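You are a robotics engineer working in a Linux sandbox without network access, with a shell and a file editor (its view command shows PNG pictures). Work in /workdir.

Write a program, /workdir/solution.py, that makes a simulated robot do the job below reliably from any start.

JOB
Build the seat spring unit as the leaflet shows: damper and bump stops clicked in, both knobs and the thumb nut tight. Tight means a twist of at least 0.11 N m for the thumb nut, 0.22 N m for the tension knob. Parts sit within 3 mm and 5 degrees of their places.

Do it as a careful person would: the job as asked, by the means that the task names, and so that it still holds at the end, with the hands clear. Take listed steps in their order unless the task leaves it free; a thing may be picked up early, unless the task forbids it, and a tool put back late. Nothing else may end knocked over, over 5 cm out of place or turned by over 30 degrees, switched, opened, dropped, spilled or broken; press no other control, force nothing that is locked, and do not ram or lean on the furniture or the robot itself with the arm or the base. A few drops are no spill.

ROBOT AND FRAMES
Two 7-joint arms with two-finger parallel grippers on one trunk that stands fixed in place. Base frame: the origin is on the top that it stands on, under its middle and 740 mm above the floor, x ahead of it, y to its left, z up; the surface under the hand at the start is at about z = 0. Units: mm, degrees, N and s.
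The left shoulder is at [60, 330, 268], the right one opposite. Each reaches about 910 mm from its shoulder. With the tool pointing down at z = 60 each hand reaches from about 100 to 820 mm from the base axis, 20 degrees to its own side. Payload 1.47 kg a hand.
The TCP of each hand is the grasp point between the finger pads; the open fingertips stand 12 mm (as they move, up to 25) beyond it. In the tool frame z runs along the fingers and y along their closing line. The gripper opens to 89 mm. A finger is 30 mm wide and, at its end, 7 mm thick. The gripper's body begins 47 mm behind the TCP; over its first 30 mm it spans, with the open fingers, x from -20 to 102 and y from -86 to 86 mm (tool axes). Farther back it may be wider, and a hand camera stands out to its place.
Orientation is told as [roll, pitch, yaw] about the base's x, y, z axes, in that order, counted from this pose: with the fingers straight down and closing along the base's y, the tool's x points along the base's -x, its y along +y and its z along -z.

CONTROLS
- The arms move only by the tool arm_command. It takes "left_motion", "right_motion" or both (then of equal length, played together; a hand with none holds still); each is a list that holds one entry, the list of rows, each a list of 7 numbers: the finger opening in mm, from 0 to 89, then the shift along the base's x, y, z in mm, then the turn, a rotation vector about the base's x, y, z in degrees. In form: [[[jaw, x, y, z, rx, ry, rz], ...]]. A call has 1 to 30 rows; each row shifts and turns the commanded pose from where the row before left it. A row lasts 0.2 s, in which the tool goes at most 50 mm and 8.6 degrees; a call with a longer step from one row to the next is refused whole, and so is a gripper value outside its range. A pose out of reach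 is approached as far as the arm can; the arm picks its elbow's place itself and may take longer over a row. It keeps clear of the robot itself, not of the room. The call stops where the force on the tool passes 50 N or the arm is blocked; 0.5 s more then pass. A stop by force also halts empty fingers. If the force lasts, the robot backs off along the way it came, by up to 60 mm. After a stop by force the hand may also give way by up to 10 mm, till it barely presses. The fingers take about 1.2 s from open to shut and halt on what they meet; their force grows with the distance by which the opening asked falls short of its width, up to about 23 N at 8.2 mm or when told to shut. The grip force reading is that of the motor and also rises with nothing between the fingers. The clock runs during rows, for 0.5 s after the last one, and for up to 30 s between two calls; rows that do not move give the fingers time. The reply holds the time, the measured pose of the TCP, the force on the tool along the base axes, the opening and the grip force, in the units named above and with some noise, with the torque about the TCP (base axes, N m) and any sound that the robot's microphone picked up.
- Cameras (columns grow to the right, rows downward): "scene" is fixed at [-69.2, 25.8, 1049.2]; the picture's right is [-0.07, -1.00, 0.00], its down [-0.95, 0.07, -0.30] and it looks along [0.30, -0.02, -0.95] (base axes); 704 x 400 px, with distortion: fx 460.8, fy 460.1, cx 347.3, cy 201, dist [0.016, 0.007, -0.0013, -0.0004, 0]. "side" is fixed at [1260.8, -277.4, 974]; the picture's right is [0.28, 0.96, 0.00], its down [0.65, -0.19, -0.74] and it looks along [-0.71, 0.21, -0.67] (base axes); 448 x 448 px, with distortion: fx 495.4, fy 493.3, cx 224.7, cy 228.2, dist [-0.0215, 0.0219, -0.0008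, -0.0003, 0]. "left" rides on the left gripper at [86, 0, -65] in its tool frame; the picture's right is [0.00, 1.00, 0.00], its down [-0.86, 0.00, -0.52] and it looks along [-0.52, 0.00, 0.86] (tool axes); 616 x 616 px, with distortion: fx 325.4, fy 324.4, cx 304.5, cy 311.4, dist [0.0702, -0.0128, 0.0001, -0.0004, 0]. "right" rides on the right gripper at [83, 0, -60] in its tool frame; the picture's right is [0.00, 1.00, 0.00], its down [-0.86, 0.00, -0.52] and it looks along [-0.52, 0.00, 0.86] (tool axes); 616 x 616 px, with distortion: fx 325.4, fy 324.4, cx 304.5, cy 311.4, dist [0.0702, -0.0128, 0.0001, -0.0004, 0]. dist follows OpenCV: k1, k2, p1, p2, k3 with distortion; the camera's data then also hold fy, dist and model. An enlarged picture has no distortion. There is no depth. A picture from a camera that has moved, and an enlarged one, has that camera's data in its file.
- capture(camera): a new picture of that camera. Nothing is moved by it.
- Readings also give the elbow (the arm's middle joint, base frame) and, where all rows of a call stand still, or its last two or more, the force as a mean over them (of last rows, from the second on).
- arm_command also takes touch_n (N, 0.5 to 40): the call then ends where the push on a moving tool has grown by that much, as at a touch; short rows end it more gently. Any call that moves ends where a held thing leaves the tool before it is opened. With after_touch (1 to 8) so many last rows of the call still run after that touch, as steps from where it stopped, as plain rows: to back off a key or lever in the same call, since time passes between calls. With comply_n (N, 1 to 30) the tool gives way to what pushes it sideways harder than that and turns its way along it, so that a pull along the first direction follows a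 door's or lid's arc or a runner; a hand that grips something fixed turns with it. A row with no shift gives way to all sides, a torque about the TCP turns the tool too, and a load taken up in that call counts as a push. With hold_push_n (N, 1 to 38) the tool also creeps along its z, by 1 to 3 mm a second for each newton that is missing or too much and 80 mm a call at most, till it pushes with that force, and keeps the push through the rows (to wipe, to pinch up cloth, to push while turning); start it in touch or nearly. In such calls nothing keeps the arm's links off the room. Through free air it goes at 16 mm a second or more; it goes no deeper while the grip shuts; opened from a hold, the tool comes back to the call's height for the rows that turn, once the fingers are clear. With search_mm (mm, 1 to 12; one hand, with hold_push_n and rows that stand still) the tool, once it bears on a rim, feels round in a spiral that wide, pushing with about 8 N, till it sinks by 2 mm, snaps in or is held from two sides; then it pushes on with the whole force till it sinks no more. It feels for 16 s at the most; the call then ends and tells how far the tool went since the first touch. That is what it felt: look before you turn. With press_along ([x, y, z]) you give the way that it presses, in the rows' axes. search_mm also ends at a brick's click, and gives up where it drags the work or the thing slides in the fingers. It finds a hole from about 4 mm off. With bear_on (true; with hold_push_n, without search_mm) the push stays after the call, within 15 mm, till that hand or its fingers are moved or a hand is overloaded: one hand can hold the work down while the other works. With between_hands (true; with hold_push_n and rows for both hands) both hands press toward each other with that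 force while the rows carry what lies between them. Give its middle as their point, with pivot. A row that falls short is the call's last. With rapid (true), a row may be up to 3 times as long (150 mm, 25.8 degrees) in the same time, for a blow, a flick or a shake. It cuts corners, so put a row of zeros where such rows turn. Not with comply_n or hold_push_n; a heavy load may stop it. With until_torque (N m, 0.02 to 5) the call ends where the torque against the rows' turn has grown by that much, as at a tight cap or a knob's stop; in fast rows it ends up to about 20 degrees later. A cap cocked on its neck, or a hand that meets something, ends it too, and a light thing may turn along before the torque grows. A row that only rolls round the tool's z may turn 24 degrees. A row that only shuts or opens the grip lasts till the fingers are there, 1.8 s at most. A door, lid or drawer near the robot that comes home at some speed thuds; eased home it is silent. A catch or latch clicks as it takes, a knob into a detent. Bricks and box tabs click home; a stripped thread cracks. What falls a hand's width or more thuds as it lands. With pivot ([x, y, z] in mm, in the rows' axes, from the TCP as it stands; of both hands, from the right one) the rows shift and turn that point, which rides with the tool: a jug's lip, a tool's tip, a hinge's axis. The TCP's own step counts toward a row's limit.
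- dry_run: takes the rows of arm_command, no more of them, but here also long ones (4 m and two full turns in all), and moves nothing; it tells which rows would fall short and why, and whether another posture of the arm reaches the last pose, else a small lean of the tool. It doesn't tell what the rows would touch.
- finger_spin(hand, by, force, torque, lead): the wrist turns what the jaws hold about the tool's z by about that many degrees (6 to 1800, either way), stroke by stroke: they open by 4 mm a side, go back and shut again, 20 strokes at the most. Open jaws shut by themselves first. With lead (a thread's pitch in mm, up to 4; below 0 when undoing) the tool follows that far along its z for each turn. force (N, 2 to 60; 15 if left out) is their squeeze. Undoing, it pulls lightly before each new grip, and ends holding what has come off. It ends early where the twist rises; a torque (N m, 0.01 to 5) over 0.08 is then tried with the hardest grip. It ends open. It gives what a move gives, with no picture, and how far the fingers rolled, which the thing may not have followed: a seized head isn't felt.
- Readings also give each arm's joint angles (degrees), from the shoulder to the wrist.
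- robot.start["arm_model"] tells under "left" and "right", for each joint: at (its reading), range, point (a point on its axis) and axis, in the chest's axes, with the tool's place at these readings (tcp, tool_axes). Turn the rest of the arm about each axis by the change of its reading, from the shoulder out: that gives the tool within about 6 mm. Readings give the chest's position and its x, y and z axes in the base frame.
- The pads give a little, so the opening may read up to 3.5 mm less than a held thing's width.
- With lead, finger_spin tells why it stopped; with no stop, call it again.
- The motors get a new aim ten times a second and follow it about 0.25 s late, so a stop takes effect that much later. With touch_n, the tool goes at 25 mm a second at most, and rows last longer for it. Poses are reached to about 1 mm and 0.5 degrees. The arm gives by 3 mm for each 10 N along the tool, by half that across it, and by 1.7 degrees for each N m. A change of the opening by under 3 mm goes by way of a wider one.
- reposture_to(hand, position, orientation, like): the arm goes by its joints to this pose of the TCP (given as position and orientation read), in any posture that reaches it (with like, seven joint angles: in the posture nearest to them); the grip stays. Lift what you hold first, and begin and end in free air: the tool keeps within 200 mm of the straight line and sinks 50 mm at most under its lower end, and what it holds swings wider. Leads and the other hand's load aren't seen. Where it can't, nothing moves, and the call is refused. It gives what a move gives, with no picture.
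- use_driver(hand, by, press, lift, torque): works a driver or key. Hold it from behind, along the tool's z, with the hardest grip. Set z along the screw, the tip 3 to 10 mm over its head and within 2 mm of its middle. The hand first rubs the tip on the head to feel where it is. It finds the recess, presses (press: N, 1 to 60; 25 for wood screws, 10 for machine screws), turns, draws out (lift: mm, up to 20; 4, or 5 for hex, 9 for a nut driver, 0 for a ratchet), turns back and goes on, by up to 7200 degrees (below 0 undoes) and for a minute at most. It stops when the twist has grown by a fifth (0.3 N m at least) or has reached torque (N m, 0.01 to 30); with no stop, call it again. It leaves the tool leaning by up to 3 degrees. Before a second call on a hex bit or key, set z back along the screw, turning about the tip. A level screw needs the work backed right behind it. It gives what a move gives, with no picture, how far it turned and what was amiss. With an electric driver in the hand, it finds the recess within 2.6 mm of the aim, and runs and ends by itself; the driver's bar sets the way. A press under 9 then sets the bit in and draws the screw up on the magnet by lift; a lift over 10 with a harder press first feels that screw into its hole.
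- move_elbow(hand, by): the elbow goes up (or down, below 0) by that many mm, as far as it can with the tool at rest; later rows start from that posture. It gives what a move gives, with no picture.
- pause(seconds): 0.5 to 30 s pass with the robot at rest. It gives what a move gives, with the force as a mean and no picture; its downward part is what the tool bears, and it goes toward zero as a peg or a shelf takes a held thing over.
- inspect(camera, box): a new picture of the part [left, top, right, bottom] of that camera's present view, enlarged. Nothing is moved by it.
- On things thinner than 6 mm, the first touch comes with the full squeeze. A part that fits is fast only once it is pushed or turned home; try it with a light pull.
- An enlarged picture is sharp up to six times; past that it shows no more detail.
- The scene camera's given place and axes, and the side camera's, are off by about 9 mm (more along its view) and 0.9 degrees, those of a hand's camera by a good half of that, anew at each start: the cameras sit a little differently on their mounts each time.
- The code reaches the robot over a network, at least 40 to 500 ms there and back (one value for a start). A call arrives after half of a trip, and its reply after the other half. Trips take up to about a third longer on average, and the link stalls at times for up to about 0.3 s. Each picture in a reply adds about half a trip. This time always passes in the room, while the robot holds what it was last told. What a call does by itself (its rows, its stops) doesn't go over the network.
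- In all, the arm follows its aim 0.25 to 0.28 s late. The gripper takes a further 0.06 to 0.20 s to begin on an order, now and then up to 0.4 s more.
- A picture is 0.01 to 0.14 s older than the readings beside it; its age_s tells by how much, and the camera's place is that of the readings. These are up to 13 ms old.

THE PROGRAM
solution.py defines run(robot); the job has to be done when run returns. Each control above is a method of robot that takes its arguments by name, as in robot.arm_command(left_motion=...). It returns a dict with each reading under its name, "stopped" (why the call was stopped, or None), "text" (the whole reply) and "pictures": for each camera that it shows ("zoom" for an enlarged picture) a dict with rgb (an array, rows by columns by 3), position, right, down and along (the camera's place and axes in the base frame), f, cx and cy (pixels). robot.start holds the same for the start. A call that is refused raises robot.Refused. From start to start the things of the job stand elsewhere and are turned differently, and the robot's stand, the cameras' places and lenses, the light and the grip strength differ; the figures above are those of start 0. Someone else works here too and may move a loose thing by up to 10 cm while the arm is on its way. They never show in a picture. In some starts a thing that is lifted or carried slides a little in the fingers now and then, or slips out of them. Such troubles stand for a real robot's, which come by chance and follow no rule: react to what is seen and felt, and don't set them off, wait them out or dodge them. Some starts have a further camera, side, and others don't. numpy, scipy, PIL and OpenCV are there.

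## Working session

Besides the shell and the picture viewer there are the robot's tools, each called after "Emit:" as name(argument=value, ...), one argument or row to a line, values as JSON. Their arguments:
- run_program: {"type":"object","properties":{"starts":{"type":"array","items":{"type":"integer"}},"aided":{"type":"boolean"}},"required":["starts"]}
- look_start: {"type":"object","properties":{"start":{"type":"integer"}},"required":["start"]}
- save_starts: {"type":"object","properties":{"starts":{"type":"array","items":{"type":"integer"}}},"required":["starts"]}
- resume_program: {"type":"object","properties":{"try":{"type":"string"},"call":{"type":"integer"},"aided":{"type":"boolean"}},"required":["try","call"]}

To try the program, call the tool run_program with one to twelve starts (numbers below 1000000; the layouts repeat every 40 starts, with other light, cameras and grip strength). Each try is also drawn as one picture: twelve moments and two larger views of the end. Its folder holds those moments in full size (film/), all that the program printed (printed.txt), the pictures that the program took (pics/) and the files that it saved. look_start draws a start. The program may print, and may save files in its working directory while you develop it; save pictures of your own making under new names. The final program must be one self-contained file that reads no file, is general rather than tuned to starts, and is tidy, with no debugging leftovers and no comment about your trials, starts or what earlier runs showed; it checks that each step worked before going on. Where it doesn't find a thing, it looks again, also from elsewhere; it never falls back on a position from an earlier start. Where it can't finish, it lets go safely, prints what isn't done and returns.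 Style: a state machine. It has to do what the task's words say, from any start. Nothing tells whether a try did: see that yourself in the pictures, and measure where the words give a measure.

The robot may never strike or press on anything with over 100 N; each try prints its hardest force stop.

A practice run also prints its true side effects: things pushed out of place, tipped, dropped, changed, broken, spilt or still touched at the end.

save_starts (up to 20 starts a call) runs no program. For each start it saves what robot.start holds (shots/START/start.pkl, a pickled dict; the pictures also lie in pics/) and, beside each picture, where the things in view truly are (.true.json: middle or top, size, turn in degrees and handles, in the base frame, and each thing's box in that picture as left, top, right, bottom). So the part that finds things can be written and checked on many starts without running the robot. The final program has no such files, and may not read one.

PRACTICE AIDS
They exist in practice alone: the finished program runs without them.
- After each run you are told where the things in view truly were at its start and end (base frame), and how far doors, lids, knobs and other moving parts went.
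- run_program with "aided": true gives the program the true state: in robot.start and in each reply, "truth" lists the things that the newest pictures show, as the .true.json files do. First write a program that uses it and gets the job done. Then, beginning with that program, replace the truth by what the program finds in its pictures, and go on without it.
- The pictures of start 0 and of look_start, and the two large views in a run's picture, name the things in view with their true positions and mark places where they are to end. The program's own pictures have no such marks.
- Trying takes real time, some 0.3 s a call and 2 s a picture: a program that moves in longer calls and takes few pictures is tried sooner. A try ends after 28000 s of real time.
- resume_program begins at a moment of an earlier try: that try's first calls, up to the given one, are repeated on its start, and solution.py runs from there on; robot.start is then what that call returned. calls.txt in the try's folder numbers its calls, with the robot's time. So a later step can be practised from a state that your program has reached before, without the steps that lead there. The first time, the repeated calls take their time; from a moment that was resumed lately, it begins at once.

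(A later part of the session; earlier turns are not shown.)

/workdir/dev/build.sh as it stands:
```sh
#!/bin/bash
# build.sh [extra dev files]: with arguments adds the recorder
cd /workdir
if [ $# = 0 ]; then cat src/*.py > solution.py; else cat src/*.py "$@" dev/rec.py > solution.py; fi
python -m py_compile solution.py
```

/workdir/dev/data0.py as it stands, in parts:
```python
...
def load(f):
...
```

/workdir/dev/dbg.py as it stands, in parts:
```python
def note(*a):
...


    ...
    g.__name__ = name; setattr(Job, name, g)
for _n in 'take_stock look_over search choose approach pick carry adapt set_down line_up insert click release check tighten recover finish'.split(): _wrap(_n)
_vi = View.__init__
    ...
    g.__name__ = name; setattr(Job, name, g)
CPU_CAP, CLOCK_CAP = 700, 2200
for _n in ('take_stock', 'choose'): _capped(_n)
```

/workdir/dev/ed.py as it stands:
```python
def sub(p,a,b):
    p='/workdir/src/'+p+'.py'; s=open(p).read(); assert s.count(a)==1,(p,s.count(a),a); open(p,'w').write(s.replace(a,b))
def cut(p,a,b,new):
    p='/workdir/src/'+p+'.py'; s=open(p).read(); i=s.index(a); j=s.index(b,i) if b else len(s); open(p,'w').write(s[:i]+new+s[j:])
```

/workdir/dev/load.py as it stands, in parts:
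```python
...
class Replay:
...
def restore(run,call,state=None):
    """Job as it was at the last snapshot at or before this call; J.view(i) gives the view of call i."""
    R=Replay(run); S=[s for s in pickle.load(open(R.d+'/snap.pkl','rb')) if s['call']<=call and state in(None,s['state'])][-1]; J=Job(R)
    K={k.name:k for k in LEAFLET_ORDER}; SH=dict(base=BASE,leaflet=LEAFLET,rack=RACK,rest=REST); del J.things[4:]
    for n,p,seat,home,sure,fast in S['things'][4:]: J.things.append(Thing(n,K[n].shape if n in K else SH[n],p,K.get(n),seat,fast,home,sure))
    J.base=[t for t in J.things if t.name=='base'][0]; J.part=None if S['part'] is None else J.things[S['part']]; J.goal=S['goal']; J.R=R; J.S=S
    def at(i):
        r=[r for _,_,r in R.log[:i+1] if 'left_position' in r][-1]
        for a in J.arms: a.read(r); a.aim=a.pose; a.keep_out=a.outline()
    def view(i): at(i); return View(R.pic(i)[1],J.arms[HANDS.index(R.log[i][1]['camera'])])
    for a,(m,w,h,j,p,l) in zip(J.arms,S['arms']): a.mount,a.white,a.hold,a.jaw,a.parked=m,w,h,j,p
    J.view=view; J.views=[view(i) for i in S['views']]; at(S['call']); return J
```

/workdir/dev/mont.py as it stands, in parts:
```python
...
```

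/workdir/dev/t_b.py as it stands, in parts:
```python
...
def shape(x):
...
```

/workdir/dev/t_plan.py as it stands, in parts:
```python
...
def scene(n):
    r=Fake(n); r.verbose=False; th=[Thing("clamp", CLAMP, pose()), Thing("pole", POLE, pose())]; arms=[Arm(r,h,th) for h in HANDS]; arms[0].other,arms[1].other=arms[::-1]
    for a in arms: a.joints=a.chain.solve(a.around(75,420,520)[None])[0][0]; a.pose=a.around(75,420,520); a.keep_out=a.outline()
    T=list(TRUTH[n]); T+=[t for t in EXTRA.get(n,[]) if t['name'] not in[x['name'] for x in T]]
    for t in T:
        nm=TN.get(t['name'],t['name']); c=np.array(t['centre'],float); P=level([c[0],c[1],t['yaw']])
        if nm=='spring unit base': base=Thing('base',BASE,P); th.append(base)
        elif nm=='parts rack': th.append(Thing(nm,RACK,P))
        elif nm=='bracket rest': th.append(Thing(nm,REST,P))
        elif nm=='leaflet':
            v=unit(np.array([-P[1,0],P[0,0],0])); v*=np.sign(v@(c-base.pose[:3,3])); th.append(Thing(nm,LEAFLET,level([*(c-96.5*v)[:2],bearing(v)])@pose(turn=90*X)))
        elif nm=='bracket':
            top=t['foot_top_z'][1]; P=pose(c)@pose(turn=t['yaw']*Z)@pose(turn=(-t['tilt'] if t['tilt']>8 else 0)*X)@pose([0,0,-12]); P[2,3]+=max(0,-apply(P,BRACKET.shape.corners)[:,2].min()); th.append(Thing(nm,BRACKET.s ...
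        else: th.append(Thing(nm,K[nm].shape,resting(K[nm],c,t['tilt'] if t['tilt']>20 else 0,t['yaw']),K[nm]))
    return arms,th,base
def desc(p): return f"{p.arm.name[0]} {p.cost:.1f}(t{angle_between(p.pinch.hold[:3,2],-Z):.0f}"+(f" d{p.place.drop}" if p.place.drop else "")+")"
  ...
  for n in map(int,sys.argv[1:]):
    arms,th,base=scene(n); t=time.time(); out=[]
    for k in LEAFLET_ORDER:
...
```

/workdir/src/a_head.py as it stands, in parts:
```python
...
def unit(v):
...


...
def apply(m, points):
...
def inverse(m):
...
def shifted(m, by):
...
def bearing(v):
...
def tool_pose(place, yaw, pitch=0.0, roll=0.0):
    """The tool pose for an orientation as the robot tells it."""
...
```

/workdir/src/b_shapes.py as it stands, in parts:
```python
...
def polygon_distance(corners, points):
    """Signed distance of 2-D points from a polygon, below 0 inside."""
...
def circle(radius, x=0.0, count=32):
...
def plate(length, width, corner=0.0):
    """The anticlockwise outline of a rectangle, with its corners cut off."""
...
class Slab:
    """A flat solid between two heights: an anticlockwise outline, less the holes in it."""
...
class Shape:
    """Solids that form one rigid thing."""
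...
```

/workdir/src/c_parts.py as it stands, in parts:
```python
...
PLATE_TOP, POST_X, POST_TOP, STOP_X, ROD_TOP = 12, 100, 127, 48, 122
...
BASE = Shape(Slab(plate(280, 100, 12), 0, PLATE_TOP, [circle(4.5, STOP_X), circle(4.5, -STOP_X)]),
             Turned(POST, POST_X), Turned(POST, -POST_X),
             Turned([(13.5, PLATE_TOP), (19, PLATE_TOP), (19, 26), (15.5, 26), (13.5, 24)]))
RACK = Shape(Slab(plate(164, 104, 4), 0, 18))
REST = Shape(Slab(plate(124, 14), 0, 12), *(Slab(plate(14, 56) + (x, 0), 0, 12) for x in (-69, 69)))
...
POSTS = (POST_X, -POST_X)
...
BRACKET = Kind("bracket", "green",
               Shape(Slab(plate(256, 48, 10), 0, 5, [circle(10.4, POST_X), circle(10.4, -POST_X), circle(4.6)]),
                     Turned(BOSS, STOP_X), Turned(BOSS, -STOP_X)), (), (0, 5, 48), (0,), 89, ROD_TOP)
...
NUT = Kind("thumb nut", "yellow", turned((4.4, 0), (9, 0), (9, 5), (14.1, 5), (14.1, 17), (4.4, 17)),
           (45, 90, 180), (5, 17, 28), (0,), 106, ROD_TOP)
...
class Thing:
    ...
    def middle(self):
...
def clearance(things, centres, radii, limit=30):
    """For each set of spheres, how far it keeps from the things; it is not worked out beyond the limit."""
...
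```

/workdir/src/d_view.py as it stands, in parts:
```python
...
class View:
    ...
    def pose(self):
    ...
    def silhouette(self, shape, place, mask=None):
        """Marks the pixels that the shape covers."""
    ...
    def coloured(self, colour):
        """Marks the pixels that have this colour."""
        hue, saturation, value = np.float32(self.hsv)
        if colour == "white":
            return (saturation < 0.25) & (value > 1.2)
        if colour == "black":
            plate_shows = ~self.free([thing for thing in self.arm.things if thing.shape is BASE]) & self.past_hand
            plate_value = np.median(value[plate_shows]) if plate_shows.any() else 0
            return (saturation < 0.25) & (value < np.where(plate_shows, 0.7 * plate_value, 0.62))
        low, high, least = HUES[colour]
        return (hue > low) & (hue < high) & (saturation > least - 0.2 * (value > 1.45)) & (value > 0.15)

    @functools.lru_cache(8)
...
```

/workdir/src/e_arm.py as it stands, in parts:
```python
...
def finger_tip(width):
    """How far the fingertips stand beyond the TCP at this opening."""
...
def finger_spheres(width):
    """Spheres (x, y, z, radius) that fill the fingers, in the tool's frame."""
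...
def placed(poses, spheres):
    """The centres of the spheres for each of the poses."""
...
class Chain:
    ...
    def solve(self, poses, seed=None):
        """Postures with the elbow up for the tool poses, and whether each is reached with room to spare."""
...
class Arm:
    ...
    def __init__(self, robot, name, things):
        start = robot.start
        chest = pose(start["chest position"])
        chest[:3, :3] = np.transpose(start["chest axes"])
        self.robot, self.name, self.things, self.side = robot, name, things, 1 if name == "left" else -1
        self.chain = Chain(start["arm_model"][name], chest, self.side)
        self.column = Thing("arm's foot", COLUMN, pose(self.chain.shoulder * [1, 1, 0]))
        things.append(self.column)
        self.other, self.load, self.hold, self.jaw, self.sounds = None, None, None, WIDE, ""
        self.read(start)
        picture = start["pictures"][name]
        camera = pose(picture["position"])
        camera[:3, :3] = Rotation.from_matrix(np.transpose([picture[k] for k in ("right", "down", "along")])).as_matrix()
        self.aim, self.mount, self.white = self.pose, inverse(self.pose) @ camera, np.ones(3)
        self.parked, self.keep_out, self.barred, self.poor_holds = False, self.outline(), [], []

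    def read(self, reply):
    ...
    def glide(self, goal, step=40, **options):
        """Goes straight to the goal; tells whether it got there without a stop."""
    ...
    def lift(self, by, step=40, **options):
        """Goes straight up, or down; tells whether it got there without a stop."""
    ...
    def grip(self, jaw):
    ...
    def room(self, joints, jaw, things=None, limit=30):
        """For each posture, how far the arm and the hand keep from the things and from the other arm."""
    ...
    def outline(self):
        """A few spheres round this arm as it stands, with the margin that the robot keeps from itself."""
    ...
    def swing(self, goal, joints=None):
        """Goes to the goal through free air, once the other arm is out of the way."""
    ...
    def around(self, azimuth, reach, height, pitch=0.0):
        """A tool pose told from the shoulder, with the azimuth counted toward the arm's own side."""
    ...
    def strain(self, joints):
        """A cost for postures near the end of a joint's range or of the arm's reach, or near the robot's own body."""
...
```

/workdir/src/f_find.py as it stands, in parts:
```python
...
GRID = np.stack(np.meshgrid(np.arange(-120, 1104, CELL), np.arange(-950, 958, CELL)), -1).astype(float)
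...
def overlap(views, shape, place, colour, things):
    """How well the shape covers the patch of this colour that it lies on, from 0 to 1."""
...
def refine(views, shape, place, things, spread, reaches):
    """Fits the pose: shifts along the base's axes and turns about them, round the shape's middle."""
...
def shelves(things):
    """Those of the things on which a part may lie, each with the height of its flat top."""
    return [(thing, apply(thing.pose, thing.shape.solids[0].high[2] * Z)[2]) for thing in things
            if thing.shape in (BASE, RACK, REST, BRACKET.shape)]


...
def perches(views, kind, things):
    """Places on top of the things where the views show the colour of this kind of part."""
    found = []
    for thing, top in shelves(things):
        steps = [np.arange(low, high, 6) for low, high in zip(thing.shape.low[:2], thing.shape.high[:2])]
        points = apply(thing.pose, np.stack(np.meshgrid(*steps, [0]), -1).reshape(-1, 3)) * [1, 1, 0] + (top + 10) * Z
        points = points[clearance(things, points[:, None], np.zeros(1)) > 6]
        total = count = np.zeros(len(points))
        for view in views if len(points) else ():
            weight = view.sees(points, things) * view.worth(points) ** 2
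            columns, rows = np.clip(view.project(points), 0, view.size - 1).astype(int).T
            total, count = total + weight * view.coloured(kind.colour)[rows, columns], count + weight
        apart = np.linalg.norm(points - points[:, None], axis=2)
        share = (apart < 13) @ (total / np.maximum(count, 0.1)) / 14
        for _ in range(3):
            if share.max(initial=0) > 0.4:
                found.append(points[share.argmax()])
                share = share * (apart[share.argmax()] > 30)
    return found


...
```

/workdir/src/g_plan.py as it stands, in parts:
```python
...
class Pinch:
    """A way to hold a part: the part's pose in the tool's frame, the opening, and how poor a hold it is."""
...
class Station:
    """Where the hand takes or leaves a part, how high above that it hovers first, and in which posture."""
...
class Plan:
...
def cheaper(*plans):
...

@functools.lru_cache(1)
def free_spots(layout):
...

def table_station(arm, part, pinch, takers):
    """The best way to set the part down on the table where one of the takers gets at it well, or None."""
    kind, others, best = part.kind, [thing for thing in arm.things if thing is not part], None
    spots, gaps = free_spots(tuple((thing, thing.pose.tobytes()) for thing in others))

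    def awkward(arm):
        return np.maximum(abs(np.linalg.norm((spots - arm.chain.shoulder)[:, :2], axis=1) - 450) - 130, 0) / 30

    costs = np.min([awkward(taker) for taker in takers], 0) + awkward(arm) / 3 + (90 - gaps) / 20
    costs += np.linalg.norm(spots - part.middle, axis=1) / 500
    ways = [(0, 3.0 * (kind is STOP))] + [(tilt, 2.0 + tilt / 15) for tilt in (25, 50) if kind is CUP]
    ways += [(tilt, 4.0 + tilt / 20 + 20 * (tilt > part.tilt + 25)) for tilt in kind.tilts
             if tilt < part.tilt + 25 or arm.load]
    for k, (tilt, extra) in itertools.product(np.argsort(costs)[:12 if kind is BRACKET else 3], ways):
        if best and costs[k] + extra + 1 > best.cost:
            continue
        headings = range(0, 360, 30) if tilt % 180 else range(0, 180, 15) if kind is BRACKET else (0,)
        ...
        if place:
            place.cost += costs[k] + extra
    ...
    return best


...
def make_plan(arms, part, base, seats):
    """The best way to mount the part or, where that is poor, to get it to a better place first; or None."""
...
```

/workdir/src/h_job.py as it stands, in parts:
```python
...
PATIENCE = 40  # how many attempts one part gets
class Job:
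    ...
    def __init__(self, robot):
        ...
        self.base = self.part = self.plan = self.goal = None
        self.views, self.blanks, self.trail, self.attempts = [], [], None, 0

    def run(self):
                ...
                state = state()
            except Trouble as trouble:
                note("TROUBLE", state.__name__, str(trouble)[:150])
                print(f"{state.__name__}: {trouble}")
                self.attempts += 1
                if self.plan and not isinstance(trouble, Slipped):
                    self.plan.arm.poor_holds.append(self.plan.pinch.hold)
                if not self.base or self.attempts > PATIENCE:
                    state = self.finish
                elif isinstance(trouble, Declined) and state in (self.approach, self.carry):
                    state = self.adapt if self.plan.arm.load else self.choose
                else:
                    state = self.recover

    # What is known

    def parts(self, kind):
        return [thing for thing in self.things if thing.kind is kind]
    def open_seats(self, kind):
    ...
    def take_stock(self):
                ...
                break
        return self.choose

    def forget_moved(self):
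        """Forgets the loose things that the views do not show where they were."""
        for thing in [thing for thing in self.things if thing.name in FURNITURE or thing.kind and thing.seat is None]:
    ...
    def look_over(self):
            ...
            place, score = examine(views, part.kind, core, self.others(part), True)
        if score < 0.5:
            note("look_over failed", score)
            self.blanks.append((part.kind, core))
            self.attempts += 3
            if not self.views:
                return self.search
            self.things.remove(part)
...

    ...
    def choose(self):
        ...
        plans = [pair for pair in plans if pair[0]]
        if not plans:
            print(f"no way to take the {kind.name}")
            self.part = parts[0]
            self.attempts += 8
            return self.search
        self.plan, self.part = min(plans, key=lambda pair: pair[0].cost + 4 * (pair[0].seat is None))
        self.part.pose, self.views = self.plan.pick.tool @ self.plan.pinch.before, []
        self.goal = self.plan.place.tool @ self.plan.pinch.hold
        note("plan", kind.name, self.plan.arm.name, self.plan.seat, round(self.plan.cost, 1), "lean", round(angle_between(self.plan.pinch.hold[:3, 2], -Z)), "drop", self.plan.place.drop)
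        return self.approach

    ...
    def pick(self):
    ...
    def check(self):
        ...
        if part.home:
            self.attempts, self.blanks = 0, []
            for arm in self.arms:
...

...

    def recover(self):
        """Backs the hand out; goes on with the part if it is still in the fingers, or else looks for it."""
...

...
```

```bash
cd /workdir; export OMP_NUM_THREADS=1; python - <<'E'
exec(open('/workdir/dev/load.py').read())
J=restore('016_start16',351,'approach'); R=J.R
v=J.view(357); m=v.silhouette(NUT.shape,J.part.pose)>0
print(v.rgb.shape,v.arm.white,np.percentile(v.rgb[m],[10,50,90],axis=0), np.percentile(np.float32(v.hsv)[:,m],[10,50,90],axis=1).round(2).tolist())
p,s=refine([v],NUT.shape,J.part.pose,[],[4,4,0,0,0,0],(4,3,2,1.2,.8)); print(s,overlap([v],NUT.shape,p,'yellow',[]))
p,s=refine([v],NUT.shape,J.part.pose,[],[4,4,4,0,0,0],(4,3,2,1.2,.8)); print(s,p[:3,3],J.part.pose[:3,3])
for d in sorted(glob.glob('runs/016*')):
    S=pickle.load(open(d+'/snap.pkl','rb'))[1]; J=restore(d,S['call'],S['state']); rack=[t for t in J.things if t.name=='rack'][0]; out=[]
    for v in J.views:
        m=(v.silhouette(RACK,rack.pose)>0)&v.past_hand
        if m.sum()>2000: out.append((*np.median(v.rgb[m],0),*np.median(np.float32(v.hsv)[:,m],1)))
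    out=np.array(out); print(d[-7:],out[out[:,1].argmax()].round(2).tolist())
E
```

```text
(616, 616, 3) [1. 1. 1.] [[ 75.  65.  44.]
 [243. 248. 189.]
 [244. 249. 204.]] [[30.26, 0.15, 0.63], [64.12, 0.21, 2.04], [65.94, 0.44, 2.05]]
0.8910034894943237 0.11676360346387489
0.9031141996383667 [ 559.8 -337.9   16.3] [ 559.5 -338.6   16.1]
start11 [233.0, 218.0, 201.0, 40.53, 0.09, 1.61]
start15 [242.0, 228.0, 211.0, 41.75, 0.09, 1.56]
start16 [217.0, 211.0, 192.0, 39.97, 0.08, 1.52]
start17 [185.0, 177.0, 162.0, 41.03, 0.09, 1.54]
start18 [255.0, 242.0, 221.0, 47.44, 0.07, 1.71]
start19 [247.0, 249.0, 237.0, 43.16, 0.08, 1.45]
_start2 [247.0, 241.0, 228.0, 42.69, 0.07, 1.62]
_start3 [255.0, 255.0, 238.0, 166.0, 0.06, 1.5]
_start4 [231.0, 212.0, 189.0, 41.56, 0.09, 1.47]
_start5 [247.0, 241.0, 224.0, 42.16, 0.07, 1.49]
_start7 [246.0, 222.0, 196.0, 42.34, 0.09, 1.53]
```

```bash
cd /workdir; export OMP_NUM_THREADS=1; cp -r src src_run016; python - <<'E'
exec(open('dev/ed.py').read())
sub('d_view','''        return (hue > low) & (hue < high) & (saturation > least - 0.2 * (value > 1.45)) & (value > 0.15)
''','''        glare = (colour == "yellow") & (self.rgb[..., :2].min(2) > 235) & (saturation > 0.14) & (hue > low) & (hue < 80)
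        return glare | (hue > low) & (hue < high) & (saturation > least - 0.2 * (value > 1.45)) & (value > 0.15)
''')
sub('c_parts','''RACK = Shape(''','''POST_END = Shape(Slab(plate(30, 30), POST_TOP - 4, POST_TOP - 2))  # where a part may perch on a post or on the rod
RACK = Shape(''')
sub('f_find','''    return [(thing, apply(thing.pose, thing.shape.solids[0].high[2] * Z)[2]) for thing in things
            if thing.shape in (BASE, RACK, REST, BRACKET.shape)]
''','''    flat = [thing for thing in things if thing.shape in (BASE, RACK, REST, BRACKET.shape)]
    flat += [Thing("post", POST_END, thing.pose @ pose(x * X)) for thing in flat if thing.shape is BASE for x in (0, *POSTS)]
    return [(thing, apply(thing.pose, thing.shape.solids[0].high[2] * Z)[2]) for thing in flat]
''')
sub('f_find','''        steps = [np.arange(low, high, 6) for''','''        steps = [np.arange(low, high + 1, 6) for''')
sub('e_arm','''self.barred, self.poor_holds = False, self.outline(), [], []''','''self.barred, self.poor_holds = False, self.outline(), [], []
        self.ground = None  # the outline of the part of the table on which the things stood at first''')
cut('g_plan','@functools.lru_cache(1)','def table_station','''def spot_costs(arms, spots, things):
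    """How poor these places on the table are for the arms to take a part from: cramped, or hard to reach."""
    spots = spots * [1, 1, 0]
    gaps = np.min([clearance(things, spots[:, None] + height * Z, np.zeros(1), 90) for height in (10, 90, 170)], 0)
    reach = np.min([abs(np.linalg.norm((spots - arm.chain.shoulder)[:, :2], axis=1) - 450) for arm in arms], 0)
    outside = np.maximum(polygon_distance(arms[0].ground, spots[:, :2]), 0)
    return (90 - gaps) / 20 + np.maximum(40 - gaps, 0) / 10 + np.maximum(reach - 130, 0) / 30 + outside / 10


''')
cut('g_plan','def table_station','''    ways = [(0, 3.0''','''def table_station(arm, part, pinch, takers):
    """The best way to set the part down on the table where one of the takers gets at it well, or None."""
    kind, others, best = part.kind, [thing for thing in arm.things if thing is not part], None
    spots = GRID[::10, ::10].reshape(-1, 2)
    spots = np.c_[spots, np.zeros(len(spots))][polygon_distance(arm.ground, spots) < 0]
    costs = 0.75 * spot_costs(takers, spots, others) + 0.25 * spot_costs([arm], spots, others)
    costs += np.linalg.norm(spots - part.middle, axis=1) / 500
''')
s=open('src/g_plan.py').read()
s+='''


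def pushes(arms, part, others):
    """Gives (cost, way, length) for the ways in which the part is free to slide."""
    lengths = np.arange(0, 101, 10)
    for way in np.c_[circle(1, count=16), np.zeros(16)]:
        slides = np.array([shifted(part.pose, length * way + 3 * Z) for length in lengths])
        gaps = clearance(others, placed(slides, part.shape.spheres), np.zeros(1), 3)
        free = lengths[np.logical_and.accumulate(gaps > min(gaps[0], 1.5) - 1)][2:]
        if len(free):
            costs = spot_costs(arms, part.middle + free[:, None] * way, others) + free / 50
            yield costs.min(), way, free[costs.argmin()]


def plan_nudge(arms, part):
    """The best way to push the part, with shut fingers, to where it has more room; or None."""
    others, best = [thing for thing in arms[0].things if thing is not part], None
    floor, core = placed(part.pose[None], part.shape.spheres)[..., 2].min(), apply(part.pose, part.kind.core)
    leans = (0, 0), (25, 0), (-25, 0), (0, 25), (0, -25), (50, 0), (-50, 0), (0, 50), (0, -50)
    tries = [(cost + np.hypot(*lean) / 25, way, length, tool_pose((0, 0, 0), yaw, *lean))
             for cost, way, length in pushes(arms, part, others) for yaw in range(0, 360, 30) for lean in leans]
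    for (cost, way, length, tool), arm in itertools.product(sorted(tries, key=lambda entry: entry[0]), arms):
        if best and cost + 2 > best.cost:
            break
        hand = arm.hand(0)
        tool = shifted(tool, np.r_[(core - apply(tool, (finger_tip(0) - 4) * Z))[:2], floor + 3 - arm.lowest(tool[None], 0)[0]])
        starts = np.array([shifted(tool, -back * way) for back in range(12, 120, 3)])
        start = starts[np.argmax(clearance([part], placed(starts, hand), hand[:, 3], 5) > 4)]
        end, rise = shifted(start, (length + 4) * way), max(140 - floor, 40)
        down, up = (np.linspace(at, shifted(at, rise * Z), 9) for at in (start, end))
        path = np.r_[down[::-1], np.linspace(start, end, 12), up]
        if clearance(others, placed(path, hand), hand[:, 3], 2).min() < 1.5:
            continue
        joints, fine = arm.chain.solve(path)
        if fine.all() and abs(np.diff(joints, axis=0)).max() < 0.5 and arm.room(joints[:9], 0).min() > 1.5:
            stations = [Station(at, rise, joints[0], 0, arm.strain(joints).max() / 2) for at in (start, end)]
            plan = Plan(arm, Pinch(inverse(start) @ part.pose, 0, cost), *stations, None)
            best = cheaper(best, plan if arm.room(joints, 0, others).min() > 1.5 else None)
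    return best
'''
open('src/g_plan.py','w').write(s)

sub('h_job','''        self.views, self.blanks, self.trail, self.attempts = [], [], None, 0''','''        self.views, self.blanks, self.doubted, self.trail, self.attempts = [], [], [], None, 0''')
sub('h_job','''            except Trouble as trouble:
                note("TROUBLE", state.__name__, str(trouble)[:150])
''','''            except Exception as trouble:
                note("TROUBLE", state.__name__, str(trouble)[:150] if isinstance(trouble, Trouble) else _tb.format_exc()[-900:])
''')
sub('h_job','''                break
        return self.choose

    def forget_moved''','''                break
        if self.trail is None:
            middles = [thing.middle[:2] for thing in self.things if thing.kind or thing.shape in (BASE, RACK, REST)]
            for arm in self.arms:
                arm.ground = cv2.convexHull(np.float32(middles))[:, 0].astype(float)
        return self.choose

    def forget_moved''')
sub('h_job','''            self.attempts += 3
            if not self.views:
''','''            self.attempts += 2
            if score > 0.3:
                part.pose = place
                return self.nudge
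            if not self.views:
''')
sub('h_job','''        if not plans:
            print(f"no way to take the {kind.name}")
            self.part = parts[0]
            self.attempts += 8
            return self.search
        self.plan, self.part = min(plans, key=lambda pair: pair[0].cost + 4 * (pair[0].seat is None))
''','''        if not plans:
            print(f"no way to take the {kind.name}")
            self.part = (begun or parts)[0]
            self.attempts += 2
            return self.nudge
        self.plan, self.part = min(plans, key=lambda pair: pair[0].cost + 4 * (pair[0].seat is None))
        if self.plan.cost > 32 and not begun and self.attempts % 3:
            return self.nudge
''')
sub('h_job','''        if score < 0.5:
            return self.search
        part.pose = place
''','''        if score > 0.5:
            part.pose = place
        elif all(np.linalg.norm(part.middle - doubted) > 5 for doubted in self.doubted):
            self.doubted.append(part.middle)
            return self.search
        else:
            return self.pick  # it has been looked for and found in the same place
''')
sub('h_job','''            self.attempts, self.blanks = 0, []''','''            self.attempts, self.blanks, self.doubted = 0, [], []''')
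sub('h_job','''        self.attempts += 1
        if not place or self.attempts > PATIENCE:
            return self.finish
        plan.pinch, plan.place = pinch, place
        return self.carry

    def set_down(self):
        arm = self.plan.arm
        arm.glide(shifted(self.goal, 12 * Z) @ inverse(arm.hold))
        arm.lift(-13, 2, touch_n=3)
''','''        self.attempts += 1
        if self.attempts > PATIENCE:
            return self.finish
        plan.pinch, plan.place = pinch, place or plan.pick
        return self.carry

    def set_down(self):
        arm = self.plan.arm
        lowest = placed(self.goal[None], self.part.shape.spheres)[..., 2].min()
        self.goal = shifted(self.goal, max(-lowest, 0) * Z)
        arm.glide(shifted(self.goal, 12 * Z) @ inverse(arm.hold))
        arm.lift(-13, 2, touch_n=3)
''')
sub('h_job','''    def recover(self):''','''    def nudge(self):
        """Pushes a part that cannot be taken, or not be made out, to where it has more room."""
        plan = self.plan = plan_nudge(self.arms, self.part) if self.part.seat is None else None
        note("nudge", self.part.name, self.part.middle, plan and (plan.arm.name, round(plan.cost, 1), (plan.place.tool - plan.pick.tool)[:3, 3]))
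        if plan:
            arm, push = plan.arm, (plan.place.tool - plan.pick.tool)[:3, 3]
            arm.poor_holds.append(plan.pinch.hold)
            arm.grip(0)
            arm.swing(shifted(plan.pick.tool, plan.pick.rise * Z), plan.pick.joints)
            arm.glide(shifted(plan.pick.tool, min(plan.pick.rise, self.part.top - plan.pick.tool[2, 3] + 35) * Z))
            if arm.glide(plan.pick.tool, touch_n=5):
                arm.glide(plan.place.tool, touch_n=8)
                arm.glide(shifted(arm.aim, -4 * unit(push)))
            arm.lift(plan.pick.tool[2, 3] + plan.pick.rise - arm.pose[2, 3])
            self.part.pose = shifted(self.part.pose, push)
        return self.search

    def recover(self):''')
E
sed -i 's/    arms,th,base=scene(n); t=time.time(); out=\[\]/    arms,th,base=scene(n); t=time.time(); out=[]/' dev/t_plan.py
python - <<'E'
s=open('/workdir/dev/t_plan.py').read()
s=s.replace("    return arms,th,base","    for a in arms: a.ground=cv2.convexHull(np.float32([t.middle[:2] for t in th if t.kind or t.shape in (BASE,RACK,REST)]))[:,0].astype(float)\n    return arms,th,base")
open('/workdir/dev/t_plan.py','w').write(s)
s=open('/workdir/dev/load.py').read()
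s=s.replace("    J.view=view;","    S0=[s for s in pickle.load(open(R.d+'/snap.pkl','rb')) if s['state']=='choose'][:1]\n    for a in J.arms*len(S0): a.ground=cv2.convexHull(np.float32([t[1][:2,3] for t in S0[0]['things'][4:] if t[0]!='leaflet']))[:,0].astype(float)\n    J.view=view;")
s=s.replace("J.views=[view(i) for i in S['views']]","J.views=[view(i) for i in S['views'] if R.files.get(i)]")
open('/workdir/dev/load.py','w').write(s)
s=open('/workdir/dev/dbg.py').read()
s=s.replace("tighten recover finish","tighten nudge recover finish")
open('/workdir/dev/dbg.py','w').write(s)
E
python - <<'E'
exec(open('/workdir/dev/load.py').read())
for run,call,name in (('014_start13',101,'damper'),('015_start10',257,'spring cup')):
    J=restore(run,call,'choose'); part=[t for t in J.things if t.name==name and not t.home][0]
    for a in J.arms: a.joints=a.chain.solve(a.around(75,420,520)[None])[0][0]; a.pose=a.around(75,420,520); a.keep_out=a.outline()
    t=time.time(); p=make_plan(J.arms,part,J.base,J.open_seats(part.kind)); print(p and p.cost,time.time()-t)
    t=time.time(); p=plan_nudge(J.arms,part); print(part.middle,p and (p.arm.name,p.cost,p.pick.tool[:3,3],p.pick.tool[:3,2],p.place.tool[:3,3]),time.time()-t)
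E
```

```text
None 6.113155126571655
[ 475.6 -209.9   13. ] ('left', np.float64(6.468363244621636), array([ 459.8, -135. ,   27.2]), array([ 0.,  0., -1.]), array([ 469. , -157.2,   27.2])) 0.6613738536834717
8.282969577315246 5.200387716293335
[ 43.7 241.    9.5] ('left', np.float64(4.077905012822185), array([ 43. , 236.1,  49.6]), array([-0.4,  0.7, -0.6]), array([102.4, 176.7,  49.6])) 1.1358377933502197
```

```bash
cd /workdir; export OMP_NUM_THREADS=1; python - <<'E'
exec(open('dev/ed.py').read())
sub('g_plan','''    for way in np.c_[circle(1, count=16), np.zeros(16)]:''','''    for way in apply(pose(turn=bearing(part.pose[:, 2]) * Z), np.c_[circle(1, count=16), np.zeros(16)]):''')
sub('g_plan','''gaps > min(gaps[0], 1.5) - 1)][2:]''','''gaps > min(gaps[0], 0) - 4)][3:]''')
sub('g_plan','''        hand = arm.hand(0)
        tool = shifted(tool, np.r_[(core - apply(tool, (finger_tip(0) - 4) * Z))[:2], floor + 3 - arm.lowest(tool[None], 0)[0]])
''','''        hand, lowest = arm.hand(0), placed(tool[None], finger_spheres(0))[..., 2].min() - 3.5
        tool = shifted(tool, np.r_[(core - apply(tool, (finger_tip(0) - 4) * Z))[:2], floor + 3 - lowest])
''')
sub('g_plan','''        if clearance(others, placed(path, hand), hand[:, 3], 2).min() < 1.5:''','''        if min(clearance(others, placed(path, hand), hand[:, 3], 2).min(), arm.lowest(path, 0).min()) < 1.5:''')
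E
python - <<'E'
exec(open('/workdir/dev/load.py').read())
for run,call,name in (('014_start13',101,'damper'),('015_start10',257,'spring cup')):
    J=restore(run,call,'choose'); part=[t for t in J.things if t.name==name and not t.home][0]
    for a in J.arms: a.joints=a.chain.solve(a.around(75,420,520)[None])[0][0]; a.pose=a.around(75,420,520); a.keep_out=a.outline()
    for k in range(3):
        t=time.time(); p=plan_nudge(J.arms,part); print(part.middle,p and (p.arm.name,p.cost,p.pick.tool[:3,3],p.pick.tool[:3,2],p.place.tool[:3,3]),time.time()-t)
        if not p: break
        part.pose=shifted(part.pose,(p.place.tool-p.pick.tool)[:3,3])
        t=time.time(); p=make_plan(J.arms,part,J.base,J.open_seats(part.kind)); print(p and p.cost,time.time()-t)
        if p: break
E
```

```text
[ 475.6 -209.9   13. ] ('left', np.float64(7.0589669649853715), array([ 466.9, -135.8,   27.2]), array([ 0.,  0., -1.]), array([ 488.6, -216.9,   27.2])) 0.22103214263916016
5.635040293930097 2.822434186935425
[ 43.7 241.    9.5] None 10.705089330673218
```

```bash
cd /workdir; sed -i 's/CPU_CAP, CLOCK_CAP = 700, 2200/CPU_CAP, CLOCK_CAP = 500, 2400/' dev/dbg.py; dev/build.sh dev/dbg.py
```

```text
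(no output)
```

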